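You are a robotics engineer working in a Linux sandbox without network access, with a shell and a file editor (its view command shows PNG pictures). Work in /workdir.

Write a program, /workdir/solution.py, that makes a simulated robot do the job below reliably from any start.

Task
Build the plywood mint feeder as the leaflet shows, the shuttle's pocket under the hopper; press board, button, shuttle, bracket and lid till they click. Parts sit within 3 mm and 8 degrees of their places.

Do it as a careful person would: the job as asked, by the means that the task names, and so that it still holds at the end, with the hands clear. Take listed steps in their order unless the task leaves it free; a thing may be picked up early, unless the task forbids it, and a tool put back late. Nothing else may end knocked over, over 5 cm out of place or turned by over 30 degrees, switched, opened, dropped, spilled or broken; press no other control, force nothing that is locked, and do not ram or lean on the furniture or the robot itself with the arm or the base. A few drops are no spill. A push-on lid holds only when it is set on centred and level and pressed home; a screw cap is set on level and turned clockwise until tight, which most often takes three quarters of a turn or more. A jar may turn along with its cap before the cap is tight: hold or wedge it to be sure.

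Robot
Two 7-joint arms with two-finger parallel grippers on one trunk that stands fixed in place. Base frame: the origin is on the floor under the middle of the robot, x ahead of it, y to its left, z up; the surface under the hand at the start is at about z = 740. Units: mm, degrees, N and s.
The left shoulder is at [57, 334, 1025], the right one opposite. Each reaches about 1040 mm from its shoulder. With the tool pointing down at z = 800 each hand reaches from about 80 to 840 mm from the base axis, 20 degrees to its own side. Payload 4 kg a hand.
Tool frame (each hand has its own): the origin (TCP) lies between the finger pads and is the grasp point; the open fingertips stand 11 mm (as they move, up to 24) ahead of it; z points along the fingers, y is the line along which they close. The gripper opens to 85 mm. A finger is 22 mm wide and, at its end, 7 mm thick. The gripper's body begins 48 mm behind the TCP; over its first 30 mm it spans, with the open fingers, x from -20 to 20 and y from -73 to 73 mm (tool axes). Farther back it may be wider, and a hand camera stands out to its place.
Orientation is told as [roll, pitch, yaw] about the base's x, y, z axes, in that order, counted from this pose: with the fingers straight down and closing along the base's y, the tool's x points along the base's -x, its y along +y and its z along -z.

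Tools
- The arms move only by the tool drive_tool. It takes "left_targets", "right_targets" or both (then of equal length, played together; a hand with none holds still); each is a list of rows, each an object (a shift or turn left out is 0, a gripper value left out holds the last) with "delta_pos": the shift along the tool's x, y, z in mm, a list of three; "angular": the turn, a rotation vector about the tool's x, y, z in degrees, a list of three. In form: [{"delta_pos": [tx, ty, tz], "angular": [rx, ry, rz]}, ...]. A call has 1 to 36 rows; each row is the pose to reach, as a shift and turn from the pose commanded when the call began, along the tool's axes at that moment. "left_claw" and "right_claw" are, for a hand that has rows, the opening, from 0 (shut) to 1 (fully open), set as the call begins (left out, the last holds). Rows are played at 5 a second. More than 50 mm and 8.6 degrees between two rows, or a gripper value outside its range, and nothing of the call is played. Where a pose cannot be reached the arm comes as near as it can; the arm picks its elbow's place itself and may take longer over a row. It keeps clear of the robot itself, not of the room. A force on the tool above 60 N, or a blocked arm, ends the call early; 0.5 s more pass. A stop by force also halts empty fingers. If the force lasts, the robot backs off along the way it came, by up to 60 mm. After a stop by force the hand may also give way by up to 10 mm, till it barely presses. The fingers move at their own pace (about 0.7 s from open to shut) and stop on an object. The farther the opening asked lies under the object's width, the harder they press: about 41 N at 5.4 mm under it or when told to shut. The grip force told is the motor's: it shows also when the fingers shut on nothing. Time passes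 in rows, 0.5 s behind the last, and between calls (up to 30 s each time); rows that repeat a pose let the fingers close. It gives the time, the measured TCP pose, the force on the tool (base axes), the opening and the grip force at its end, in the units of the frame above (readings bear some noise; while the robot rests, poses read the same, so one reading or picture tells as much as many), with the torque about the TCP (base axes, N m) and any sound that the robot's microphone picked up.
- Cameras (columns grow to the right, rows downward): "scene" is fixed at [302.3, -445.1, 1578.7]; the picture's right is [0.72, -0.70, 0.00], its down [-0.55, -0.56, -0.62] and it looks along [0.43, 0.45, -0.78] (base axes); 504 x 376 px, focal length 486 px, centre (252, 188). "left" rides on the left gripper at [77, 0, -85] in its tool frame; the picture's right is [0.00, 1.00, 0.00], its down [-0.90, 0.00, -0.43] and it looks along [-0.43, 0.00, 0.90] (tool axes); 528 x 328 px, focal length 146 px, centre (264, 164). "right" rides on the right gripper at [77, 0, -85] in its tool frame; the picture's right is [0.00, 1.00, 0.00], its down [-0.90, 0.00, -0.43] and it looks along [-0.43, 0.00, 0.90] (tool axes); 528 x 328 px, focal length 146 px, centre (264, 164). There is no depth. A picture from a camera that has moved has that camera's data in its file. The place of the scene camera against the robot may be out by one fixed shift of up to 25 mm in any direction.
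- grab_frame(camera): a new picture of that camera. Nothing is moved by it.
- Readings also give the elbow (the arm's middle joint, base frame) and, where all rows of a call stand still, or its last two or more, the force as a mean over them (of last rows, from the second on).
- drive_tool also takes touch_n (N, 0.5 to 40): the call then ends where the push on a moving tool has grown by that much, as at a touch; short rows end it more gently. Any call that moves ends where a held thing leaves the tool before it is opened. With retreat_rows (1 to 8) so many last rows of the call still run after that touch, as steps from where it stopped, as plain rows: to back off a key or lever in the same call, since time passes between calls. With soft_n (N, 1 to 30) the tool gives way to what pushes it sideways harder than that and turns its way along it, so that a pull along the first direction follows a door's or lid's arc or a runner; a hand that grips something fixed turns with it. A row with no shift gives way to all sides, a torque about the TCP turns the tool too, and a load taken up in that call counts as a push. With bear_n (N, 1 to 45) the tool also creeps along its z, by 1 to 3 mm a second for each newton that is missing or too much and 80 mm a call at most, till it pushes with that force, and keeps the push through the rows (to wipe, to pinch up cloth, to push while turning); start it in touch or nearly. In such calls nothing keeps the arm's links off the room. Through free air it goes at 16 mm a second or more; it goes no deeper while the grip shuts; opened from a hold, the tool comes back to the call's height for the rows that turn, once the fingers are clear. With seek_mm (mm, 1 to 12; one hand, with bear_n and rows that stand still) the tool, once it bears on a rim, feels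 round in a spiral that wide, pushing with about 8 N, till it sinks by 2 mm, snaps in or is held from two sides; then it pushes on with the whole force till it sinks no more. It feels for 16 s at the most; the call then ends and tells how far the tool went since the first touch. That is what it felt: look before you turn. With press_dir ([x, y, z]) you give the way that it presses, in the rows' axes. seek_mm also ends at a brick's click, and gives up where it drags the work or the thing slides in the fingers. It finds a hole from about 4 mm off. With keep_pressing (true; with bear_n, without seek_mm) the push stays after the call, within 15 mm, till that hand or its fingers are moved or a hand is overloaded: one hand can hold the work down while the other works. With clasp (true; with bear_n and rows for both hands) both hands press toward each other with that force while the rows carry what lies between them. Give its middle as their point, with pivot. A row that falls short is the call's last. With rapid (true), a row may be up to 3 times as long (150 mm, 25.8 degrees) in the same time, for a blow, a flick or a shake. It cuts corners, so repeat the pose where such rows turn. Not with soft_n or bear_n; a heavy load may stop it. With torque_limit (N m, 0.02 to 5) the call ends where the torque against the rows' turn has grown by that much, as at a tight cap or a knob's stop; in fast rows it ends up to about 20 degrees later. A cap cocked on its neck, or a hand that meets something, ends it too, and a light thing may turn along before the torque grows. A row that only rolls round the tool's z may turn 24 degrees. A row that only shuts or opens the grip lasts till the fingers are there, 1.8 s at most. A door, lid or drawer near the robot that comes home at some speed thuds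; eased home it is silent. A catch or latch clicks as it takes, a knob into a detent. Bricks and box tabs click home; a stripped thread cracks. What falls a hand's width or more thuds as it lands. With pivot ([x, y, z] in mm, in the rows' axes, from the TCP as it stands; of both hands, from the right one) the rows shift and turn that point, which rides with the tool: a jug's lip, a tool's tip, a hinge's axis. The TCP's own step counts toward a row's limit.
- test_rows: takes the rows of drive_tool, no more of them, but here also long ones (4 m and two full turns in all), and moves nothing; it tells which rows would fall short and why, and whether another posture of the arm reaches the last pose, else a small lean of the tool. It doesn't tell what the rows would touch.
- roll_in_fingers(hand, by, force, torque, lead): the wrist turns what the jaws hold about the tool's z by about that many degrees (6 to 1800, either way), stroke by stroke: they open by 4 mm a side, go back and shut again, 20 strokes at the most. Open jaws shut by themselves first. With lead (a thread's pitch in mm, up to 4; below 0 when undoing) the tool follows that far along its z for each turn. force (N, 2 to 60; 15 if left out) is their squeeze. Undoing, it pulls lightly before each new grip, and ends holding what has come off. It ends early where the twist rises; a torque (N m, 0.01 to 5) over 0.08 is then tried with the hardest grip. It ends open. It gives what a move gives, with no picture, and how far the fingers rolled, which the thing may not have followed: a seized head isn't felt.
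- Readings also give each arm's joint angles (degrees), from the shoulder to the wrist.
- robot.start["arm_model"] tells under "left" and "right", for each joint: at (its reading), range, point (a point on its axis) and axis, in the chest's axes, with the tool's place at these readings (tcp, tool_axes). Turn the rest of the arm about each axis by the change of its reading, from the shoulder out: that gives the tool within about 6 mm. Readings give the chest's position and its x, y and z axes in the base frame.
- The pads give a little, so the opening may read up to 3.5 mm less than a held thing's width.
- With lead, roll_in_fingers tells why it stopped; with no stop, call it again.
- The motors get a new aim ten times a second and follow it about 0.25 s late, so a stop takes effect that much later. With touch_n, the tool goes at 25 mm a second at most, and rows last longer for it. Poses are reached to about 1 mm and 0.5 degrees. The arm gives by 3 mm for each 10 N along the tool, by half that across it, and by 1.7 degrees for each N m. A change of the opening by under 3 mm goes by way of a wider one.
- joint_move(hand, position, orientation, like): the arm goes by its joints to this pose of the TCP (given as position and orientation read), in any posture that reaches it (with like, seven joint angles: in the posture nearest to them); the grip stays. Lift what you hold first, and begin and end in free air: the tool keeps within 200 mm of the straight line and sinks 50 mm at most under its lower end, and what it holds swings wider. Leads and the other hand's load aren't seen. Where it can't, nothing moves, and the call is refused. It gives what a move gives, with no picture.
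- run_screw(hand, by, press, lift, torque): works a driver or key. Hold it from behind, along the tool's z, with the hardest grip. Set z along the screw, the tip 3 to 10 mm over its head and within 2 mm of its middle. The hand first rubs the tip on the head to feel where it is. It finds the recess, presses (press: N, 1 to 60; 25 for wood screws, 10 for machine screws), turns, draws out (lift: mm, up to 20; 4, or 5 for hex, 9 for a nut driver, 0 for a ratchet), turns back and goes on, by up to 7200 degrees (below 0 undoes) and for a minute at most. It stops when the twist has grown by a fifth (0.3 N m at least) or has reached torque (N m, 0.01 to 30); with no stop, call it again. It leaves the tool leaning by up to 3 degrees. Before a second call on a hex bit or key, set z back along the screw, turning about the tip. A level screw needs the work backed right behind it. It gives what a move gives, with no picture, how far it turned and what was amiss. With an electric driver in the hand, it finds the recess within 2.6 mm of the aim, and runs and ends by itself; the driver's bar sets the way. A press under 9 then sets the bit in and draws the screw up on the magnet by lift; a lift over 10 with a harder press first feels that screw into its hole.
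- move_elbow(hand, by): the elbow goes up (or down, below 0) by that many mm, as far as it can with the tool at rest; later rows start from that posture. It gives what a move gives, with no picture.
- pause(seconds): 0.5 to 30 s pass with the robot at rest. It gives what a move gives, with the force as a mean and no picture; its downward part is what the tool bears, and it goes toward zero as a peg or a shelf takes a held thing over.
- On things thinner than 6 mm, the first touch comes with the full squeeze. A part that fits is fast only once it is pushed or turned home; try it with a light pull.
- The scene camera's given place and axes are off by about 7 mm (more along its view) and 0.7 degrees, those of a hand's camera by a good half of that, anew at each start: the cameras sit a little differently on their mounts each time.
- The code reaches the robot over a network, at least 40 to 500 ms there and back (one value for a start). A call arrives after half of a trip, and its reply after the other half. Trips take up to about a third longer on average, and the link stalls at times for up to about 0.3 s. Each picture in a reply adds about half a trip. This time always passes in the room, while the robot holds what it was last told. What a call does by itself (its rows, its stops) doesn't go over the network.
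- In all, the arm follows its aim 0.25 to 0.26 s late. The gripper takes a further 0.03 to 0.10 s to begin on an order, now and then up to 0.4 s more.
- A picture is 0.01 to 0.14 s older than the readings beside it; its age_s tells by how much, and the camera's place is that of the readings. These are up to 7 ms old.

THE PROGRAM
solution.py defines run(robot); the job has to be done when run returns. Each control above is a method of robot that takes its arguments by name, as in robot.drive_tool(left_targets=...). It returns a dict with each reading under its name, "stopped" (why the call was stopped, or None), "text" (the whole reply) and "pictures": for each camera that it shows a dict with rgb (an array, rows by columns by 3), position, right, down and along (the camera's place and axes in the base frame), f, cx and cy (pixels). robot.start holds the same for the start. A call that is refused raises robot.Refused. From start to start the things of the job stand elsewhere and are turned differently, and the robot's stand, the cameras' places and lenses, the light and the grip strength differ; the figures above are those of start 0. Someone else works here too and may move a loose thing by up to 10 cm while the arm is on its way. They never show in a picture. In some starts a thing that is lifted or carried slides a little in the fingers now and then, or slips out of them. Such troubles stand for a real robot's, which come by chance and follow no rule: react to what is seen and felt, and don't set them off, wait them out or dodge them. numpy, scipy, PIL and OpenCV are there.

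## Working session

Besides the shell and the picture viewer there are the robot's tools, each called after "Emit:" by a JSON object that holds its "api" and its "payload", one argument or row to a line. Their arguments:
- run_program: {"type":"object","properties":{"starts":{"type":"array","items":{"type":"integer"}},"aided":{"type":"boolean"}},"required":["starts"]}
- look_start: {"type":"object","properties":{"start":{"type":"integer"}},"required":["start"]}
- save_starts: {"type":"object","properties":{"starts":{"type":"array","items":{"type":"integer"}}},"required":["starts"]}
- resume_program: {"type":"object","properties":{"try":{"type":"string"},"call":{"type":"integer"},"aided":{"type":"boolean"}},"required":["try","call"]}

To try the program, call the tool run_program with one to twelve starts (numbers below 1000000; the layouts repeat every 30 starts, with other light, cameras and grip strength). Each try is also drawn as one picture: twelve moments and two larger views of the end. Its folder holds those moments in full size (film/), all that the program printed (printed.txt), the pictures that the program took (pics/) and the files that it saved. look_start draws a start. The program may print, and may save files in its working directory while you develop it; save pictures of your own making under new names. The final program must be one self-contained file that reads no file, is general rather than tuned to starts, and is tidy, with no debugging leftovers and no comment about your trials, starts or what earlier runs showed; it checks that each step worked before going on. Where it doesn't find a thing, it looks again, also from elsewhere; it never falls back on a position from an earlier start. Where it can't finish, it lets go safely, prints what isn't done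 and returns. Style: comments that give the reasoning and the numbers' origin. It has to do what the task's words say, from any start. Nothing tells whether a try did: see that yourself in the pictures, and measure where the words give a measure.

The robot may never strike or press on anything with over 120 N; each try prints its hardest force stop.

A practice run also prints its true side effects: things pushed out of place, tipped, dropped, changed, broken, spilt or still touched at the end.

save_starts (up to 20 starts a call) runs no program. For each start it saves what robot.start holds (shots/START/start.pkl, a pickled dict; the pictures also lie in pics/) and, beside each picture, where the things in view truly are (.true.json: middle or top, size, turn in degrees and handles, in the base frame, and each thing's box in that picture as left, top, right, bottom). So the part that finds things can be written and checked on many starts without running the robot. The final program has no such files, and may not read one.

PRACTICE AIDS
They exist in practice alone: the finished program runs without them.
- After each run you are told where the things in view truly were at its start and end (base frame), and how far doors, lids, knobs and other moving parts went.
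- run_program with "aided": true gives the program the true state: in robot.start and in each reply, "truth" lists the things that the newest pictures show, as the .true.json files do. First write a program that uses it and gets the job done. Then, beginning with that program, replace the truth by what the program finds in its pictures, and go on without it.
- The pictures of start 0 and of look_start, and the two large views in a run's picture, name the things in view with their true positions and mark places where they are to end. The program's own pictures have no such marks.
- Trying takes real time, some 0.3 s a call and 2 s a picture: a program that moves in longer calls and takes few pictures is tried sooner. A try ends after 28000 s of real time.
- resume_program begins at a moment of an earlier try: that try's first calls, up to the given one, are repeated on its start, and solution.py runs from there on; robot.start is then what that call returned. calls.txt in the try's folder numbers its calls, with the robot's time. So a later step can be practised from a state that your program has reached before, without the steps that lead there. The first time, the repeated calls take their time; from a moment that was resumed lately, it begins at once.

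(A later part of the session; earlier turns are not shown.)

```bash
cd /workdir && ls && wc -l src/*.py dev/*.py && cat src/a_geom.py src/b_parts.py
```

```text
build.py
dev
pics
runs
shots
solution.py
src
start0
   217 src/a_geom.py
   189 src/b_parts.py
   294 src/c_vision.py
   192 src/d_search.py
   205 src/e_arm.py
   168 src/f_plan.py
   378 src/g_job.py
     9 dev/c1.py
    39 dev/c2.py
    16 dev/c3.py
    12 dev/c4.py
    57 dev/cad.py
    22 dev/e1.py
    36 dev/e2.py
    22 dev/e3.py
    37 dev/e4.py
    50 dev/e5.py
    26 dev/e6.py
   131 dev/fit0.py
    30 dev/lib.py
    12 dev/m1.py
    32 dev/m2.py
    38 dev/p1.py
    20 dev/s1.py
    22 dev/s2.py
     9 dev/sheet.py
    16 dev/slips.py
    15 dev/view.py
    15 dev/x1.py
    23 dev/x2.py
    35 dev/x3.py
    50 dev/xlib.py
    64 dev/z_debug.py
  2481 total
"""Builds the plywood mint feeder with two arms and their hand cameras.

Every thing on the mat has a small solid model. The models are matched to the pictures, first by
colour and then by their edges, and the same models keep the hands clear of the work.
"""
import functools
import itertools
import math

import cv2
import numpy as np
from scipy import ndimage
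from scipy.spatial import ConvexHull
from scipy.spatial.transform import Rotation

# ---------------------------------------------------------------------------
# Poses: 4 x 4 matrices, in mm and degrees
# ---------------------------------------------------------------------------

UP = np.array([0.0, 0.0, 1.0])
TOOL_DOWN = np.diag([-1.0, 1.0, -1.0, 1.0])  # the tool at orientation [0, 0, 0]


def shift(x=0.0, y=0.0, z=0.0):
    pose = np.eye(4)
    pose[:3, 3] = x, y, z
    return pose


def turn(x=0.0, y=0.0, z=0.0):
    """The rotation with this rotation vector."""
    pose = np.eye(4)
    pose[:3, :3] = cv2.Rodrigues(np.radians([x, y, z]))[0]
    return pose


def twist(six):
    return shift(*six[:3]) @ turn(*six[3:6])


def inv(pose):
    out = np.eye(4)
    out[:3, :3] = pose[:3, :3].T
    out[:3, 3] = -pose[:3, :3].T @ pose[:3, 3]
    return out


def apply(pose, points):
    return np.asarray(points, float) @ pose[:3, :3].T + pose[:3, 3]


def rotvec(pose):
    return Rotation.from_matrix(pose[:3, :3]).as_rotvec(degrees=True)


def gap(a, b):
    """Distance and angle between two poses."""
    return np.linalg.norm(a[:3, 3] - b[:3, 3]), np.linalg.norm(rotvec(inv(a) @ b))


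def heading(pose):
    return math.degrees(math.atan2(pose[1, 0], pose[0, 0]))


def lean(pose):
    """Angle between the pose's z and the vertical."""
    return math.degrees(math.acos(np.clip(pose[2, 2], -1, 1)))


def wrap(angle):
    return (angle + 180.0) % 360.0 - 180.0


def unit(v):
    return v / np.maximum(np.linalg.norm(v, axis=-1, keepdims=True), 1e-9)


def swing(a, b):
    """The shortest rotation that takes the unit vector a to b."""
    axis = np.cross(a, b)
    if np.linalg.norm(axis) < 1e-6:
        axis = np.cross(a, np.eye(3)[np.argmin(np.abs(a))])
    return turn(*(unit(axis) * math.degrees(math.acos(np.clip(np.dot(a, b), -1, 1)))))


def between(a, b, share):
    """The pose that share of the way from a to b."""
    out = a @ turn(*(rotvec(inv(a) @ b) * share))
    out[:3, 3] = a[:3, 3] + share * (b[:3, 3] - a[:3, 3])
    return out


# ---------------------------------------------------------------------------
# Shapes: convex solids with convex holes, which rays can be cast at
# ---------------------------------------------------------------------------

MAT, WOOD, BURNT, ORANGE, RED, WHITE, BLUE, GREEN, BLACK, STEEL, GREY, GLASS, HAND = range(13)


def circle(radius, x=0.0, y=0.0, corners=24):
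    """A polygon with the circle's mean radius."""
    angles = 2 * np.pi * np.arange(corners) / corners
    radius = radius * (1 + (np.pi / corners) ** 2 / 3)
    return np.c_[x + radius * np.cos(angles), y + radius * np.sin(angles)]


def rectangle(length, width, x=0.0, y=0.0, radius=0.0):
    points = []
    for k, (sx, sy) in enumerate(((1, 1), (-1, 1), (-1, -1), (1, -1))):
        for angle in np.radians(90 * k + np.linspace(0, 90, 5)) if radius else [0.0]:
            points.append((x + sx * (length / 2 - radius) + radius * np.cos(angle),
                           y + sy * (width / 2 - radius) + radius * np.sin(angle)))
    return np.array(points)


class Solid:
    """A convex outline (anticlockwise) drawn from z0 to z1, where it may have become another."""

    def __init__(self, outline, z0, z1, material=MAT, upper=None, side=None, holes=(), pose=None):
        pose = np.eye(4) if pose is None else pose
        count = len(outline)
        low = apply(pose, np.c_[outline, np.full(count, z0)])
        high = apply(pose, np.c_[outline if upper is None else upper, np.full(count, z1)])
        low_next, high_next = np.roll(low, -1, 0), np.roll(high, -1, 0)
        sides = unit(np.cross(low_next - low + high_next - high, high - low))
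        top = np.tile(pose[:3, 2], (count, 1))
        self.normals = np.r_[sides, -top[:1], top[:1]]
        self.offsets = (self.normals * np.r_[low, low[:1], high[:1]]).sum(1)
        self.side = material if side is None else side
        self.materials = np.r_[np.full(count, self.side), material, material]
        self.corners = np.r_[low, high]
        self.centre = self.corners.mean(0)
        self.radius = np.linalg.norm(self.corners - self.centre, axis=1).max()
        self.holes = holes
        # An edge is its two ends and the normals of the two faces that meet in it.
        self.edges = np.concatenate([np.stack([low, low_next, sides, -top], 1),
                                     np.stack([high, high_next, sides, top], 1),
                                     np.stack([low, high, sides, np.roll(sides, 1, 0)], 1)])
        for hole in holes:
            edges = hole.edges.copy()
            edges[:, 2] *= -1
            edges[2 * len(edges) // 3:, 3] *= -1
            self.edges = np.r_[self.edges, edges]

    def span(self, origin, rays):
        """Where the rays enter and leave the convex body, and through which faces."""
        rate = rays @ self.normals.T
        rate[np.abs(rate) < 1e-9] = 1e-9
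        reach = (self.offsets - self.normals @ origin) / rate
        entry, leave = np.where(rate < 0, reach, -1e9), np.where(rate > 0, reach, 1e9)
        face_in, face_out, rows = entry.argmax(1), leave.argmin(1), np.arange(len(rays))
        return entry[rows, face_in], leave[rows, face_out], face_in, face_out

    def cast(self, origin, rays):
        near, far, face, _ = self.span(origin, rays)
        normal, material = self.normals[face], self.materials[face]
        for hole in self.holes:
            hole_near, hole_far, _, face = hole.span(origin, rays)
            through = (hole_near <= near + 1e-3) & (hole_far > near)
            near = np.where(through, hole_far + 1e-3, near)
            normal[through], material[through] = -hole.normals[face[through]], self.side
        return np.where((near < far) & (near > 0), near, np.inf), normal, material

    def depth_of(self, points):
        """How far the points lie outside (below 0: inside); holes count as filled."""
        return (points @ self.normals.T - self.offsets).max(1)


class Shape:
    def __init__(self, *solids):
        self.solids = solids
        self.edges = np.concatenate([s.edges for s in solids])
        self.corners = np.concatenate([s.corners for s in solids])
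        self.low, self.high = self.corners.min(0), self.corners.max(0)
        self.centre = (self.low + self.high) / 2
        self.radius = np.linalg.norm(self.corners - self.centre, axis=1).max()

    def depth_of(self, points):
        return np.min([solid.depth_of(points) for solid in self.solids], axis=0)

    def skin(self):
        """Points on the surface, close enough that nothing 6 mm thick passes between them."""
        points = [self.corners]
        for solid in self.solids:
            spacing = 4.0 if solid.radius < 30 else 6.0 if solid.radius < 50 else 8.0
            for a, b, c in solid.corners[ConvexHull(solid.corners).simplices]:
                count = int(max(np.linalg.norm(b - a), np.linalg.norm(c - a)) / spacing * 2) + 2
                s, t = np.mgrid[0:1:count * 1j, 0:1:count * 1j].reshape(2, -1, 1)
                face = (a + s * (b - a) + t * (c - a))[(s + t <= 1.001).ravel()]
                points.append(face[np.unique(np.round(face / spacing), axis=0, return_index=True)[1]])
        points = np.concatenate(points)
        return points[np.unique(np.round(points / 3), axis=0, return_index=True)[1]]


def cast(scene, origin, rays):
    """First hits of unit rays in a list of (shape, pose): distance, normal, material, list index."""
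    distance, normal = np.full(len(rays), np.inf), np.tile(UP, (len(rays), 1))
    material, owner = np.full(len(rays), MAT), np.full(len(rays), -1)

    def aimed_at(body, start, directions):
        towards = body.centre - start
        return towards @ towards - np.maximum(directions @ towards, 0) ** 2 <= body.radius ** 2

    for index, (shape, pose) in enumerate(scene):
        start, local = apply(inv(pose), origin), rays @ pose[:3, :3]
        if not aimed_at(shape, start, local).any():
            continue
        for solid in shape.solids:
            rows = np.flatnonzero(aimed_at(solid, start, local))
            if len(rows):
                far, faces, stuff = solid.cast(start, local[rows])
                first = far < distance[rows]
                rows = rows[first]
                distance[rows], normal[rows] = far[first], faces[first] @ pose[:3, :3].T
                material[rows], owner[rows] = stuff[first], index
    return distance, normal, material, owner


# ---------------------------------------------------------------------------
# The kit. Sizes are measured from close pictures of the parts, to about 0.3 mm. Each frame has
# its origin in the part's foot and its axes along those of the finished feeder.
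# ---------------------------------------------------------------------------

ON_EDGE = turn(*[120 / 3 ** 0.5] * 3)  # draws an outline in the y-z plane, and its depth along x


def rod(radius, z0, z1, material=MAT, x=0.0, y=0.0, **more):
    return Solid(circle(radius, x, y, 24 if radius > 4 else 12), z0, z1, material, **more)


def block(length, width, z0, z1, material=MAT, x=0.0, y=0.0, radius=0.0, **more):
    return Solid(rectangle(length, width, x, y, radius), z0, z1, material, **more)


def outline_round(*point_lists):
    points = np.concatenate(point_lists)
    return points[ConvexHull(points).vertices]


def arc(radius, first, last, count, x=0.0, y=0.0):
    angles = np.radians(np.linspace(first, last, count))
    return np.c_[x + radius * np.cos(angles), y + radius * np.sin(angles)]


class Pinch:
    """Where the pads may close on a part: the middle between them, the line and the width.

    The fingertips go `depth` past the middle. With no line, any line across the part's z will do.
    A pinch that is not `good` serves only where no good one is free.
    """

    def __init__(self, middle, line, width, depth, good=True):
        self.middle, self.width, self.depth, self.good = np.array(middle, float), width, depth, good
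        self.line = None if line is None else np.array(line, float)


class Kind:
    """A sort of thing: its shape, the colour that it is found by and how it can be gripped.

    `folds` is 0 for a round thing, 2 for one that is the same after a half turn, else 1.
    """

    def __init__(self, name, shape, colour, folds=1, pinches=(), rests=()):
        self.name, self.shape, self.colour, self.folds = name, shape, colour, folds
        self.pinches = pinches
        self.rests = [np.eye(4), *rests]  # how it is laid out, over the level of the mat

    def falls(self):
        """The other ways it can come to lie: on the faces of its hull that its weight is over."""
        shape = self.shape
        steps = [np.linspace(a, b, 25) for a, b in zip(shape.low, shape.high)]
        cells = np.stack(np.meshgrid(*steps), -1).reshape(-1, 3)
        weight = cells[shape.depth_of(cells) < 0].mean(0)
        faces = ConvexHull(shape.corners).equations
        heights = -(faces[:, :3] @ weight + faces[:, 3])
        downs, poses = [-UP], []
        for face, height in sorted(zip(faces, heights), key=lambda pair: pair[1]):
            down = face[:3]
            turns = range(0, 360, 360 // self.folds if self.folds else 5)
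            same = np.array([apply(turn(z=angle), down) for angle in turns])
            if (faces[:, :3] @ (weight + height * down) + faces[:, 3]).max() < 0.05 \
                    and (same @ np.array(downs).T).max() < math.cos(math.radians(20)):
                downs.append(down)
                poses.append(shift(z=-face[3]) @ swing(down, -UP))
        return poses


X_LINE, Y_LINE = (1, 0, 0), (0, 1, 0)

BASE = Kind("base", Shape(
    block(190, 140, 0, 15, WOOD, radius=8, side=BURNT,
          holes=[block(6.4, 32.4, 4, 15, x=x, y=34) for x in (-76, 76)]),
    rod(21, 15, 17, ORANGE, -31, 22, holes=[rod(19.3, 15, 17, x=-31, y=22)]),
    rod(15, 15, 25, BLACK, 52, -36, holes=[rod(10.8, 15, 25, x=52, y=-36)]),
    block(29, 18, 15, 59, ORANGE, 5.5, 53, holes=[block(24.5, 14, 49, 59, x=5.5, y=53)]),
    *[rod(radius, z0, z1, BLACK, x, y) for x in (-69, -7) for y in (-20, -52)
      for radius, z0, z1 in ((3.5, 15, 19), (1.3, 19, 23))]),
    WOOD, pinches=[Pinch((5.5, 53, 42), Y_LINE, 18, 12), Pinch((5.5, 53, 42), X_LINE, 29, 12, False)])

BOARD = Kind("board", Shape(
    block(72, 54, 0, 1.6, BLACK,
          holes=[rod(2.1, 0, 1.6, x=x, y=y) for x in (-31, 31) for y in (-16, 16)]),
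    block(15.4, 12, 1.6, 8.2, STEEL, -29.8, -1.6),
    *[block(46.6, 6, 1.6, 10, BLACK, y=y) for y in (-23.8, 23.8)]),
    BLACK, pinches=[Pinch((x, 0, 4), Y_LINE, 54, 4, x == 0) for x in (0, -16, 16)])

BUTTON = Kind("button", Shape(
    rod(10, 0, 10, BLACK), rod(15.3, 10, 17.6, BLACK), rod(11.6, 17.6, 20.5, RED),
    Solid(circle(11.6), 20.5, 23, RED, upper=circle(5))),
    RED, 0, [Pinch((0, 0, 14), None, 30.6, 2.5)])

CUP = Kind("cup", Shape(
    Solid(circle(18.3), 0, 24.5, GREEN, upper=circle(21.9),
          holes=[Solid(circle(17.5), 2, 24.5, upper=circle(20.7))]),
    rod(22.5, 24.5, 30, GREEN, holes=[rod(20.7, 24.5, 30)])),
    GREEN, 0, [Pinch((0, 0, 26), None, 45, 6)])

SERVO = Kind("servo", Shape(
    block(22.5, 12, 0, 22, BLUE), block(32, 12, 16.2, 18.1, BLUE),
    rod(5, 22, 29.5, BLUE, -5.5), rod(2.3, 29.5, 34, WHITE, -5.5)),
    BLUE, pinches=[Pinch((0, 0, 17), Y_LINE, 12, 4.5), Pinch((0, 0, 17), X_LINE, 32, 4.5, False)])

WALL = Kind("wall", Shape(
    Solid(rectangle(58, 58, 0, 40), -3, 3, WOOD, side=BURNT, pose=ON_EDGE,
          holes=[rod(11, -3, 3, y=40, pose=ON_EDGE)]),
    Solid(outline_round(rectangle(20, 6, 0, 72), rectangle(15.5, 9, 0, 73.5)), -3, 3, WOOD,
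          side=BURNT, pose=ON_EDGE),
    Solid(rectangle(32, 11, 0, 5.5), -3, 3, WOOD, side=BURNT, pose=ON_EDGE)),
    WOOD, 2, [Pinch((0, 0, 62), X_LINE, 6, 8), Pinch((0, 0, 54), Y_LINE, 58, 8, False)],
    rests=[shift(z=4)])  # the rack's slots end 4 mm over the mat

DECK = Kind("deck", Shape(
    block(176, 58, 0, 6, WOOD, radius=5, side=BURNT,
          holes=[block(6.6, 20.6, 0, 6, x=-76), block(6.6, 20.6, 0, 6, x=76),
                 rod(12.5, 0, 6, x=-22, y=-4), rod(7, 0, 6, y=19)]),
    *[rod(2.9, 6, 14, WOOD, 58, y, side=BURNT) for y in (5, -13)]),
    WOOD, pinches=[Pinch((x, 0, 3), Y_LINE, 58, 5, x == 0) for x in (0, -20, 20, -45, 45)],
    # It may lie on its 12 mm stand, or hang off it with an end or with a long side.
    rests=[shift(z=12), shift(z=9) @ turn(y=6), shift(z=9) @ turn(y=-6),
           shift(z=10) @ turn(x=19), shift(z=10) @ turn(x=-19)])

SHUTTLE = Kind("shuttle", Shape(
    Solid(outline_round(arc(15.3, -148, -54, 9, 22, -23), arc(47.3, -46.3, 34.4, 14),
                        arc(7.8, 115, 210, 8)), 0, 4.8, WHITE, holes=[rod(11.7, 0, 4.8, x=22, y=-23)]),
    rod(7.4, 4.8, 17.6, WHITE)),
    WHITE, pinches=[Pinch((0, 0, 12), None, 15, 5.5)])

BRACKET = Kind("bracket", Shape(
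    rod(17.5, 7, 21, ORANGE, holes=[rod(15.5, 8, 21), rod(11.7, 7, 8.01)]),
    block(16, 34, 0, 20, ORANGE, 36, radius=2, holes=[rod(3.2, 0, 20, x=36, y=y) for y in (-9, 9)]),
    block(14, 14, 7, 16, ORANGE, 22.5)),
    ORANGE, pinches=[Pinch((36, 0, 12), Y_LINE, 34, 5.5), Pinch((0, 0, 14), Y_LINE, 35, 5, False)],
    rests=[shift(z=-4.4) @ turn(y=-8.5)])  # the ring's weight tips it off its block

TUBE = Kind("tube", Shape(rod(14, 0, 60, GLASS), rod(14, 60, 71.5, GREEN), rod(14, 71.5, 85, GLASS)),
            GREEN, 0, [Pinch((0, 0, 62), None, 28, 12), Pinch((0, 0, 45), None, 28, 12, False)])

LID = Kind("lid", Shape(rod(16.7, 0, 11.8, RED)), RED, 0, [Pinch((0, 0, 6), None, 34, 5)])

# Things that are no part of the feeder, and stay where they are.
LEAFLET = Kind("leaflet", Shape(
    Solid(np.array([(-96.0, 0), (96, 0), (39, 265)]), -210, 210, WHITE, pose=ON_EDGE)), WHITE)
RACK = Kind("rack", Shape(block(100, 68, 0, 15, GREY, radius=5)), GREY, 2)
STAND = Kind("deck stand", Shape(block(10, 38, 0, 12, GREY, -50), block(10, 38, 0, 12, GREY, 50),
                                 block(90, 12, 0, 4, GREY)), GREY, 2)
PAD = Kind("bracket pad", Shape(block(26, 26, 0, 6.5, GREY)), GREY, 2)


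# ---------------------------------------------------------------------------
# The hand, in its tool frame: the data sheet's figures, the rest measured from the other camera
# ---------------------------------------------------------------------------

def tip_reach(opening):
    """How far the fingertips stand ahead of the TCP: 11 mm open and 24 shut, on a 57 mm link."""
    return math.sqrt(57.15 ** 2 - (opening / 2 - 5.5) ** 2) - 32.6


@functools.lru_cache(None)
def hand_shape(opening):
    """The hand at a whole number of mm of opening. The first four solids are the two fingers."""
    inner, tip = opening / 2, tip_reach(opening)
    knee = (inner + 31, tip - 46)
    outer = math.hypot(60, 0.45 * inner)  # the outer links' elbows spread from 60 to 63 mm
    fingers, links = [], []
    for side in (1, -1):
        def plate(half, *corners):
            return Solid(outline_round(np.array(corners) * (side, 1)), -half, half, HAND, pose=ON_EDGE)

        fingers += [plate(11, (inner, tip), (inner + 7.5, tip), (inner + 7.5, tip - 38), (inner, tip - 38)),
                    plate(11, (inner + 7.5, tip - 6), (inner + 14, tip - 8), (inner + 14, tip - 38),
                          (inner + 7.5, tip - 38))]
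        links += [plate(14, (inner, tip - 38), (inner + 16, tip - 38), knee, (inner + 31, tip - 58),
                        (inner + 2, tip - 52)),
                  plate(20, (inner + 2, tip - 46), (inner + 16, tip - 44), (22, -78), (6, -84)),
                  plate(13, knee, (inner + 35, tip - 54), (outer + 6, -92), (30, -100),
                        (inner + 18, tip - 54))]
    palm = np.array([(20.0, -48), (-20, -48), (-41, -78), (-38, -100), (38, -100), (41, -78)])
    return Shape(*fingers, *links, Solid(outline_round(palm), -21, 21, HAND, pose=ON_EDGE),
                 rod(39, -190, -98, HAND), block(28, 36, -128, -78, HAND, -44))


# These ride behind or round the camera, so they are in the way but never in its picture.
WRIST = Shape(block(66, 46, -128, -79, HAND, 69), block(50, 112, -192, -124, HAND, 61),
              rod(47, -340, -190, HAND))
```

```bash
cd /workdir && cat src/c_vision.py src/d_search.py
```

```text
# ---------------------------------------------------------------------------
# Pictures
# ---------------------------------------------------------------------------

# The colours below are measured in pictures that were scaled to give the mat the first of them.
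TYPICAL = np.array([(105, 125, 90), (180, 148, 89), (65, 50, 32), (165, 82, 26), (180, 52, 39),
                    (205, 202, 172), (42, 56, 110), (34, 84, 36), (45, 43, 33), (160, 155, 128),
                    (62, 61, 52), (140, 158, 123), (25, 25, 22)], float)  # of a face that looks up

# For each material, in light and in shade: the mean, spread and correlations of colour_features.
COLOUR_CLOUDS = (
    (MAT, (-0.15, -0.29, 4.78), (0.02, 0.03, 0.14), (0.22, 0.09, 0.19)),
    (WOOD, (0.18, -0.46, 4.98), (0.03, 0.04, 0.15), (-0.49, -0.25, 0.31)),
    (WOOD, (0.20, -0.47, 4.44), (0.04, 0.05, 0.19), (-0.44, -0.02, 0.07)),
    (BURNT, (0.21, -0.31, 4.18), (0.04, 0.06, 0.19), (-0.30, -0.09, 0.15)),
    (BURNT, (0.15, -0.41, 3.72), (0.14, 0.19, 0.33), (-0.61, -0.49, 0.27)),
    (ORANGE, (0.63, -0.90, 4.28), (0.10, 0.21, 0.33), (-0.75, -0.69, 0.56)),
    (RED, (1.03, -0.23, 4.46), (0.19, 0.06, 0.24), (-0.63, -0.62, 0.67)),
    (WHITE, (0.01, -0.16, 5.29), (0.03, 0.03, 0.16), (-0.22, -0.02, 0.20)),
    (BLUE, (-0.20, 0.46, 4.23), (0.12, 0.28, 0.33), (-0.84, 0.60, -0.47)),
    (GREEN, (-0.69, -0.64, 3.79), (0.25, 0.16, 0.42), (0.91, 0.70, 0.75)),
    (BLACK, (0.04, -0.19, 3.97), (0.06, 0.07, 0.50), (-0.08, -0.05, 0.30)),
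    (STEEL, (0.03, -0.17, 4.95), (0.05, 0.06, 0.43), (-0.48, -0.15, 0.51)),
    (GREY, (0.02, -0.12, 4.21), (0.03, 0.03, 0.18), (0.06, 0.01, 0.22)),
    (GLASS, (-0.11, -0.22, 4.63), (0.03, 0.04, 0.16), (0.40, 0.12, 0.20)),
)

# Gloss and shade make one material look like another; that counts for so much.
ALIKE = np.eye(HAND + 1, dtype=np.float32)
ALIKE[WOOD, BURNT] = ALIKE[BLACK, BURNT] = ALIKE[BURNT, GREY] = ALIKE[STEEL, GREY] = 0.5
ALIKE[BURNT, WOOD] = ALIKE[BLACK, STEEL] = ALIKE[WHITE, STEEL] = ALIKE[GREY, BLACK] = 0.7
ALIKE[BURNT, BLACK] = ALIKE[BLACK, GREY] = ALIKE[STEEL, WHITE] = 1.0
ALIKE[MAT, GLASS] = ALIKE[GLASS, MAT] = ALIKE[STEEL, BLACK] = 0.3


def colour_features(rgb):
    """Redness, blueness and brightness, as logarithms; the 12 tames the grain of dark pixels."""
    red, green, blue = np.moveaxis(np.log(rgb + 12.0), -1, 0)
    return np.stack([red - green, blue - green, (red + green + blue) / 3], -1)


def material_shares(rgb):
    """For each colour, how likely each material is."""
    features = colour_features(rgb).reshape(-1, 3).astype(np.float32)
    odds = np.zeros((HAND + 1, len(features)), np.float32)
    for material, mean, spread, (a, b, c) in COLOUR_CLOUDS:
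        cloud = np.outer(spread, spread) * [[1, a, b], [a, 1, c], [b, c, 1]]
        root = np.linalg.cholesky(np.linalg.inv(cloud)).astype(np.float32)
        far = (((features - np.float32(mean)) @ root) ** 2).sum(1)
        odds[material] += np.prod(np.diag(root)) * (1 + far / 8) ** -5.5  # Student's t, 8 degrees
    odds /= odds.sum(0) + 0.1  # the rest is for colours that nothing of the kit has
    return (ALIKE @ odds).reshape(len(ALIKE), *rgb.shape[:-1])


class Lens:
    """What is learnt about one hand's camera: the error of its mount and its colour of the mat."""

    def __init__(self):
        self.error = np.eye(4)
        self.mat = None


def picture_pose(picture):
    pose = shift(*picture["position"])
    u, _, v = np.linalg.svd(np.c_[picture["right"], picture["down"], picture["along"]])
    pose[:3, :3] = u @ v
    return pose


class View:
    """One picture of a hand's camera, in colours that are evened out by those of the mat."""

    def __init__(self, picture, lens, tool, opening):
        self.lens, self.tool, self.stated = lens, tool, picture_pose(picture)
        self.hand = (hand_shape(round(np.clip(opening, 0, 85))), tool)
        self.focal, self.middle = picture["f"], np.array([picture["cx"], picture["cy"]]) - 0.5
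        rgb = np.asarray(picture["rgb"], np.float32)
        self.size = np.array(rgb.shape[1::-1])
        self.rgb = rgb * np.float32(TYPICAL[MAT] / self.mat_colour(rgb))
        self.claims = {}

    def mat_colour(self, rgb):
        """The first picture is taken from high up, where the mat fills the middle of the view."""
        rows, columns = rgb.shape[:2]
        if self.lens.mat is None:
            middle = rgb[rows // 5:rows // 2, columns // 4:-columns // 4]
            self.lens.mat = np.median(middle.reshape(-1, 3), 0)
        sample = rgb[::4, ::4].reshape(-1, 3)
        off = np.abs(colour_features(sample) - colour_features(self.lens.mat))
        mat = sample[(off < (0.07, 0.1, 0.5)).all(1)]
        return np.median(mat, 0) if len(mat) > len(sample) // 20 else self.lens.mat

    @property
    def pose(self):
        return self.stated @ self.lens.error

    def project(self, points):
        """Pixels; what lies behind the camera comes out far outside the picture."""
        local = apply(inv(self.pose), points)
        pixels = local[..., :2] / np.maximum(local[..., 2:], 1) * self.focal + self.middle
        return np.where(local[..., 2:] > 1, pixels, -1e4)

    def rays(self, pixels):
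        local = np.c_[(pixels - self.middle) / self.focal, np.ones(len(pixels))]
        return unit(local) @ self.pose[:3, :3].T

    def cast(self, scene, pixels):
        return cast(scene, self.pose[:3, 3], self.rays(pixels))

    def scale(self, point):
        """Pixels for each mm at that point."""
        return self.focal / max(apply(inv(self.pose), point)[2], 20)

    def sample(self, image, pixels):
        pixels = np.float32(pixels)
        return cv2.remap(image, pixels[..., 0], pixels[..., 1], cv2.INTER_LINEAR)

    def render(self, scene):
        """Material and list index of what each pixel should show, in blocks of 2 x 2 pixels."""
        grid = np.stack(np.meshgrid(*[np.arange(0.5, n, 2) for n in self.size]), -1)
        _, _, material, owner = self.cast(scene, grid.reshape(-1, 2))
        return [cv2.resize(np.int16(image).reshape(grid.shape[:2]), tuple(self.size),
                           interpolation=cv2.INTER_NEAREST) for image in (material, owner)]

    def clear(self):
        """1 where the camera's own hand is not in the way. The links are only roughly known."""
        local = apply(inv(self.pose) @ self.tool, self.hand[0].corners)
        mask, first = np.ones(self.size[::-1], np.uint8), 0
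        for index, solid in enumerate(self.hand[0].solids):
            corners, first = local[first:first + len(solid.corners)], first + len(solid.corners)
            if corners[:, 2].min() > 1:
                outline = cv2.convexHull(np.int32(np.round(self.project(apply(self.tool, solid.corners)))))
                cv2.fillConvexPoly(mask, outline, 0)
                cv2.polylines(mask, [outline], True, 0, 3 if index < 4 else 9)
        mask[:4] = mask[-4:] = mask[:, :4] = mask[:, -4:] = 0
        return mask

    def shows(self, points):
        pixels = np.clip(np.round(self.project(points)), 0, self.size - 1).astype(int)
        return self.clear[pixels[..., 1], pixels[..., 0]] > 0

    def shares(self):
        return material_shares(self.rgb)

    def unclaimed(self, things):
        """1 where the picture shows something else than the hand and these things."""
        mask = self.clear.copy()
        for thing in things:
            key = (thing.kind.name, thing.pose.tobytes())
            if key not in self.claims:
                material, owner = self.render([thing.body])
                agrees = np.take_along_axis(self.shares, material[None], 0)[0] > 0.4
                claim = (owner == 0) & (agrees | (thing.kind is LEAFLET))  # it pictures every part
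                self.claims[key] = cv2.dilate(np.uint8(claim), np.ones((3, 3), np.uint8)) > 0
            mask[self.claims[key]] = 0
        return np.float32(mask)

    def expected_edges(self, shape, pose, others, spacing):
        """Points along the shape's edges that should show, each with the direction across the edge
        in the picture and the step in colour that is expected there."""
        edges, eye = shape.edges, apply(inv(pose), self.pose[:3, 3])
        facing = np.einsum("ij,ikj->ki", eye - edges[:, :2].mean(1), edges[:, 2:]) > 0
        sharp = (edges[:, 2] * edges[:, 3]).sum(1) < SMOOTH
        ends = apply(pose, edges[(facing[0] != facing[1]) | (sharp & facing[0]), :2])
        ends = ends[apply(inv(self.pose), ends)[..., 2].min(1) > 5]
        along = np.diff(self.project(ends), axis=1)[:, 0]
        lengths = np.minimum(np.linalg.norm(along, axis=1), 600) + 1e-6
        marks = np.arange(spacing / 2, lengths.sum(), spacing)
        which = np.searchsorted(np.cumsum(lengths), marks)
        back = (np.cumsum(lengths)[which] - marks) / lengths[which]
        points = ends[which, 1] + back[:, None] * (ends[which, 0] - ends[which, 1])
        keep = self.shows(points)
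        points, across = points[keep], unit(along[which][keep])[:, ::-1] * (-1, 1)
        # An edge counts if it is in front, and has the same two faces beside it for 1.5 pixels.
        beside = self.project(points) + np.array([-1.5, -0.2, 0.2, 1.5])[:, None, None] * across
        far, normal, material, owner = self.cast([(shape, pose), *others], beside.reshape(-1, 2))
        far, material, owner = far.reshape(4, -1), material.reshape(4, -1), owner.reshape(4, -1)
        normal = normal.reshape(4, -1, 3)
        same = (material[1:] == material[:-1]) & ((normal[1:] * normal[:-1]).sum(2) > SMOOTH)
        distance = np.linalg.norm(points - self.pose[:3, 3], axis=1)
        own = np.where(owner[1:3] == 0, far[1:3], np.inf).min(0)
        colours = TYPICAL[material[1:3]] * (0.65 + 0.35 * np.clip(normal[1:3, :, 2:], 0, 1))
        step = colours[1] - colours[0]
        keep = (np.abs(own - distance) < 2.5 + distance / self.focal) & same[0] & same[2] & ~same[1] \
            & (far[1:3].min(0) > own - 2) & (np.linalg.norm(step, axis=1) > 14)
        return points[keep], across[keep], step[keep]

    def edges(self, shape, pose, others, reach):
        """The expected edge points with how far off, in pixels, and how clear each is in the picture."""
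        spacing = np.clip(self.scale(apply(pose, shape.centre)) * shape.radius / 25, 1, 4)
        points, across, step = self.expected_edges(shape, pose, others, spacing)
        if not len(points):
            return points, across, np.zeros(0), np.zeros(0)
        places = np.arange(-reach - 1.5, reach + 1.51, 0.5)
        lines = self.project(points)[:, None] + places[:, None] * across[:, None]
        along = across[:, None, ::-1] * (1, -1)
        profile = sum(self.sample(self.rgb, lines + side * along) for side in (-0.7, 0, 0.7)) / 3
        rise, places = profile[:, 4:] - profile[:, :-4], places[2:-2]
        size = np.linalg.norm(rise, axis=2)
        peak = (size[:, 1:-1] >= size[:, :-2]) & (size[:, 1:-1] > size[:, 2:])
        fitting = (rise * unit(step)[:, None]).sum(2)[:, 1:-1] > 0.3 * size[:, 1:-1]
        # A step much stronger than the expected one is no better a match for that.
        strength = np.minimum(size[:, 1:-1] / np.clip(0.4 * np.linalg.norm(step, axis=1), 16, 45)[:, None], 1.5)
        merit = peak * fitting * strength * np.exp(-0.8 * (places[1:-1] / reach) ** 2)
        rows, best = np.arange(len(points)), merit.argmax(1)
        before, at, after = (size[rows, best + k] for k in range(3))
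        off = places[best + 1] + 0.25 * np.clip((before - after) / np.minimum(before - 2 * at + after, -1e-6), -1, 1)
        clarity = np.clip(1.5 * (peak * fitting * strength)[rows, best] - 0.3, 0, 1)
        return points, across, off, clarity


SMOOTH = 0.68  # faces that differ by under 47 degrees show no edge between them


def edge_equations(view, shape, pose, others, reach, axes):
    """Least squares for one view. The unknowns are the shift and turn of the shape about its centre,
    along `axes`, and those of the camera on its mount."""
    points, across, off, clarity = view.edges(shape, pose, others, reach)
    local = apply(inv(view.pose), points)
    # How a pixel moves across its edge as the point moves in the camera's frame.
    rate = np.c_[across, -(across * local[:, :2]).sum(1) / local[:, 2]] * view.focal / local[:, 2:]
    moved, lever = rate @ view.pose[:3, :3].T @ axes, (points - apply(pose, shape.centre)) @ axes
    slope = np.c_[moved, np.radians(np.cross(lever, moved)), -rate, -np.radians(np.cross(local, rate))]
    # Neighbouring points share their errors: a view is worth 60 points of 0.3 pixels at most.
    weight = clarity / (1 + (off / max(0.4, reach / 3)) ** 2) / 0.3 ** 2 * 60 / (60 + len(off))
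    return slope.T @ (slope * weight[:, None]), slope.T @ (weight * off)


def nudged(shape, pose, change, axes):
    frame = shift(*apply(pose, shape.centre))
    frame[:3, :3] = axes
    return frame @ twist(change) @ inv(frame) @ pose


def fit(shape, pose, views, doubt, others=(), reaches=(6, 4, 3, 2, 2), axes=np.eye(3)):
    """Moves the pose till the shape's edges lie on those in the views.

    `doubt` is how far the given pose may be out, in shifts along and turns about `axes`. Each
    round looks for the edges within its reach, in pixels.
    """
    trust, change = np.maximum(doubt, 1e-3) ** -2.0, np.zeros(6)
    for reach in reaches:
        system, pull, now = np.diag(trust), -trust * change, nudged(shape, pose, change, axes)
        for view in views:
            matrix, vector = edge_equations(view, shape, now, others, reach, axes)
            system, pull = system + matrix[:6, :6], pull + vector[:6]
        change += np.linalg.solve(system, pull)
    return nudged(shape, pose, change, axes)


def calibrate(things, doubts, views, reaches):
    """Fits the things and the mounts of the cameras together. A mount may be out by some 5 mm and
    0.4 degrees; that shows because the views look at the same things from many sides."""
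    lenses = list(dict.fromkeys(view.lens for view in views))
    trust = np.maximum(np.concatenate([*doubts, *[(5, 5, 5, 0.4, 0.4, 0.4)] * len(lenses)]), 1e-3) ** -2.0
    firsts, count = [thing.pose for thing in things], len(things)
    change = np.array([np.zeros(6)] * count + [np.r_[each.error[:3, 3], rotvec(each.error)] for each in lenses])
    for reach in reaches:
        system, pull = np.diag(trust), -trust * change.ravel()
        for (k, thing), view in itertools.product(enumerate(things), views):
            others = [other.body for other in things if other is not thing]
            matrix, vector = edge_equations(view, *thing.body, others, reach, np.eye(3))
            rows = np.r_[6 * k + np.arange(6), 6 * (count + lenses.index(view.lens)) + np.arange(6)]
            system[np.ix_(rows, rows)] += matrix
            pull[rows] += vector
        change += np.linalg.solve(system, pull).reshape(-1, 6)
        for thing, first, six in zip(things, firsts, change):
            thing.pose = nudged(thing.kind.shape, first, six, np.eye(3))
        for lens, six in zip(lenses, change[count:]):
            lens.error = twist(six)


def match(shape, pose, views, others=()):
    """How well the views bear the pose out, from 0 to 1: by the edges found in their places and by
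    the colours between them."""
    found = count = alike = area = 0.0
    for view in views:
        _, _, off, clarity = view.edges(shape, pose, others, 2)
        found, count = found + (clarity * np.exp(-off ** 2)).sum(), count + len(off)
        corners = np.clip(view.project(apply(pose, shape.corners)), 0, view.size - 1)
        low, high = np.int32(corners.min(0)), np.int32(corners.max(0)) + 1
        step = max(1, int((high - low).max()) // 50)
        pixels = np.mgrid[low[0]:high[0]:step, low[1]:high[1]:step].reshape(2, -1).T
        pixels = pixels[view.clear[pixels[:, 1], pixels[:, 0]] > 0]
        _, _, material, owner = view.cast([(shape, pose), *others], pixels)
        own = owner == 0
        shares = material_shares(view.rgb[pixels[own, 1], pixels[own, 0]])
        alike += shares[material[own], np.arange(own.sum())].sum() * step ** 2
        area += own.sum() * step ** 2
    return found / (count + 5), alike / (area + 5)


# ---------------------------------------------------------------------------
# Finding things
# ---------------------------------------------------------------------------

TABLE = 740.0  # the height of the mat, from the robot's data sheet
CELL = 4.0  # of the maps of the table, which cover all that the arms reach
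MAP_X, MAP_Y = np.meshgrid(np.arange(120, 1160, CELL), np.arange(-760, 760, CELL), indexing="ij")


def cell_of(points):
    rows = np.clip(np.round((points[..., 0] - MAP_X[0, 0]) / CELL), 0, MAP_X.shape[0] - 1)
    columns = np.clip(np.round((points[..., 1] - MAP_Y[0, 0]) / CELL), 0, MAP_X.shape[1] - 1)
    return rows.astype(int), columns.astype(int)


class Thing:
    """A kind of thing at a pose; the pose is None while it is not known."""

    def __init__(self, kind):
        self.kind, self.pose, self.seat, self.lost = kind, None, None, True

    @property
    def body(self):
        return self.kind.shape, self.pose

    @property
    def middle(self):
        return apply(self.pose, self.kind.shape.centre)


def bodies(things):
    return [thing.body for thing in things]


@functools.lru_cache(64)
def height_of(shape, pose_bytes):
    eye = np.array([600.0, 0.0, 1e6])  # so far up that its rays are as good as plumb
    rays = unit(np.stack([MAP_X, MAP_Y, np.full(MAP_X.shape, TABLE)], -1).reshape(-1, 3) - eye)
    far = cast([(shape, np.frombuffer(pose_bytes).reshape(4, 4))], eye, rays)[0]
    return np.float32(np.maximum(eye[2] + rays[:, 2] * far, TABLE)).reshape(MAP_X.shape)


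def height_map(things):
    heights = np.full(MAP_X.shape, TABLE, np.float32)
    for thing in things:
        heights = np.maximum(heights, height_of(thing.kind.shape, thing.pose.tobytes()))
    return heights


def colour_map(material, views, masks, heights):
    """How much the views agree that this material is at that height over each cell."""
    points = np.stack([MAP_X, MAP_Y, heights + 0 * MAP_X], -1)
    total, weights = 0.0, 0.03  # a tenth of what a view from 270 mm weighs
    for view, mask in zip(views, masks):
        pixels = view.project(points)
        weight = view.sample(mask, pixels) * (view.focal / np.linalg.norm(points - view.pose[:3, 3], axis=2)) ** 2
        total, weights = total + weight * view.sample(view.shares[material], pixels), weights + weight
    return total / weights


def mat_area(views):
    """The cells of the mat, without a rim of 12 mm. Nothing beyond it belongs to the job."""
    green = colour_map(MAT, views, [view.unclaimed([]) for view in views], TABLE) > 0.4
    labels, count = ndimage.label(ndimage.binary_opening(green, iterations=3))
    area = np.zeros(MAP_X.shape, np.uint8)
    if count:
        largest = labels == 1 + np.argmax(np.bincount(labels.ravel())[1:])
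        cv2.fillConvexPoly(area, cv2.convexHull(np.int32(np.argwhere(largest)[:, ::-1])), 1)
    return ndimage.binary_erosion(area, iterations=3)


def best_views(views, masks, point, radius, count):
    """The views that show the most of a ball there, and in the most detail."""
    ball = point + 0.6 * radius * np.r_[np.eye(3)[:2], -np.eye(3)[:2], np.zeros((1, 3))]
    worth = [view.sample(mask, view.project(ball)[None]).mean() / np.linalg.norm(point - view.pose[:3, 3])
             for view, mask in zip(views, masks)]
    return [k for k in np.argsort(worth)[::-1][:count] if worth[k] > 0]


class Patch:
    """A small, coarse cut-out of a view, in which a drawn shape is slid over its colours."""

    def __init__(self, view, mask, point, kind, slides):
        self.view, self.kind = view, kind
        centre = view.project(point)
        ball = point + kind.shape.radius * unit(np.array(list(itertools.product((-1, 0, 1), repeat=3))))
        half = np.clip(np.abs(view.project(ball) - centre).max(), 4, 400)
        step = max(1.0, half / 18)
        moves = np.clip((view.project(point + slides) - centre) / step, -30, 30)
        inner = int(half / step) + 3
        spare = int(np.abs(moves).max()) + 2
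        self.moves = moves + spare
        grid = centre + step * np.mgrid[-inner - spare:inner + spare + 1, -inner - spare:inner + spare + 1].T
        self.rays = view.rays(grid[spare:-spare, spare:-spare].reshape(-1, 2))
        self.side = 2 * inner + 1

        def cut(image):
            return view.sample(cv2.blur(image, (round(step), round(step))), grid)

        self.mask = cut(mask)
        self.colours = {material: cut(view.shares[material] * mask)
                        for solid in kind.shape.solids for material in set(solid.materials)}

    def score(self, pose):
        """For each slide: the area whose colour fits, less that which doesn't and less the thing's
        own colour in a band around it. Also the whole area."""
        _, _, material, owner = cast([(self.kind.shape, pose)], self.view.pose[:3, 3], self.rays)
        material, inside = material.reshape(self.side, -1), np.uint8(owner == 0).reshape(self.side, -1)
        band = cv2.dilate(inside, np.ones((7, 7), np.uint8)) - cv2.dilate(inside, np.ones((3, 3), np.uint8))
        total = -0.5 * cv2.matchTemplate(self.mask, np.float32(inside), cv2.TM_CCORR)
        for each, colour in self.colours.items():
            stencil = 1.5 * inside * (material == each) - 0.7 * band * (each == self.kind.colour)
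            total += cv2.matchTemplate(colour, np.float32(stencil), cv2.TM_CCORR)
        return self.view.sample(total, self.moves[None])[0], inside.sum()


def doubt_of(kind, pose, place, loose=False):
    """How far a pose may be out. What lies plainly as it was laid out has only three freedoms."""
    plain = not loose and lean(pose) < 1.5 and kind not in (DECK, BRACKET, WALL)
    spin = kind.folds > 0 or not plain
    return np.array([place, place, 0, 0, 0, 2.0 * place * spin] if plain else
                    [place, place, 0.7 * place, 1.5 * place, 1.5 * place, 2.0 * place])


def merit(scores):
    """One figure for what `match` gives. Right poses get over 0.4 in a close view."""
    edges, colours = scores
    return edges * (0.4 + 0.6 * colours)


def find_leaflet(views, area):
    """The leaflet is the largest pale patch on the mat, and its foot is that patch's long near edge."""
    pale = (colour_map(WHITE, views, [view.unclaimed([]) for view in views], TABLE) > 0.3) & area
    labels, count = ndimage.label(ndimage.binary_opening(ndimage.binary_closing(pale, iterations=2)))
    sizes = np.bincount(labels.ravel())[1:]
    if not count or sizes.max() * CELL ** 2 < 100 ** 2:
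        return None
    cells = np.c_[MAP_X.ravel(), MAP_Y.ravel(), np.zeros(MAP_X.size)][labels.ravel() == 1 + sizes.argmax()]
    options = []
    for yaw in range(-150, -29, 2):
        across, back, _ = apply(turn(z=-yaw), cells).T
        front = np.percentile(back, 0.5)
        foot = across[back < front + 20]
        middle = np.percentile(foot, [2, 98]).mean()
        options.append((len(foot), turn(z=yaw) @ shift(middle, front - LEAFLET.shape.low[1], TABLE)))
    pose = max(options, key=lambda option: option[0])[1]
    return fit(LEAFLET.shape, pose, views, (10, 10, 0, 0, 0, 3), reaches=(8, 5, 3))


def search(kind, views, things, area, fallen=False):
    """The pose in the area that the views bear out best, and its merit; the things are known."""
    shape, others = kind.shape, bodies(things)
    masks = [view.unclaimed(things) for view in views]
    ground = ndimage.grey_opening(height_map(things), size=5) if fallen else np.full(MAP_X.shape, TABLE)
    marked = [solid.centre for solid in shape.solids if kind.colour in solid.materials]
    levels = [marked[0][2]] + [6.0] * fallen
    signs = np.max([ndimage.gaussian_filter(colour_map(kind.colour, views, masks, ground + level) * area,
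                                            min(0.35 * shape.radius, 50) / CELL) for level in levels], axis=0)
    peaks = np.argwhere((signs == ndimage.maximum_filter(signs, size=5)) & (signs > 0.25 * signs.max()) & (signs > 0.01))
    peaks = sorted(map(tuple, peaks), key=lambda cell: -signs[cell])[:4]
    span = np.linspace(-1, 1, 21) * max(14, 0.5 * shape.radius)
    slides = np.stack(np.meshgrid(span, span, [0.0]), -1).reshape(-1, 3)
    guesses = []
    for cell in peaks:
        seed = np.array([MAP_X[cell], MAP_Y[cell], ground[cell] + shape.centre[2]])
        chosen = best_views(views, masks, seed, shape.radius, 4)
        patches = [Patch(views[k], masks[k], seed, kind, slides) for k in chosen]
        for rest in (kind.rests + kind.falls if fallen else kind.rests) if patches else ():
            level = lean(rest) < 1 or lean(rest) > 179
            for yaw in range(0, 1 if level and not kind.folds else 360 // kind.folds if level else 360, 12):
                pose = shift(z=ground[cell]) @ turn(z=yaw) @ rest
                pose[:2, 3] += seed[:2] - apply(pose, shape.centre)[:2]
                scores, areas = zip(*[patch.score(pose) for patch in patches])
                scores = np.sum(scores, axis=0) / (sum(areas) + 10)
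                guesses.append((scores.max(), shift(*slides[scores.argmax()]) @ pose))
    tried, best = [], (None, 0.0)
    for score, pose in sorted(guesses, key=lambda guess: -guess[0]):
        if len(tried) == (8 if fallen else 5) or score < 0.02:
            break
        if any(gap(pose, other)[0] < 0.4 * shape.radius and gap(pose, other)[1] < 18 for other in tried):
            continue
        tried.append(pose)
        near = [views[k] for k in best_views(views, masks, apply(pose, shape.centre), shape.radius, 6)]
        if near:
            wide = max(3.0, min(9.0, 0.12 * shape.radius * near[0].scale(apply(pose, shape.centre))))
            pose = fit(shape, pose, near, doubt_of(kind, pose, 6, fallen), others,
                       (wide, wide, 0.7 * wide, 3, 2, 2))
            worth = merit(match(shape, pose, near, others))
            best = max(best, (pose, worth), key=lambda pair: pair[1])
    return best
```

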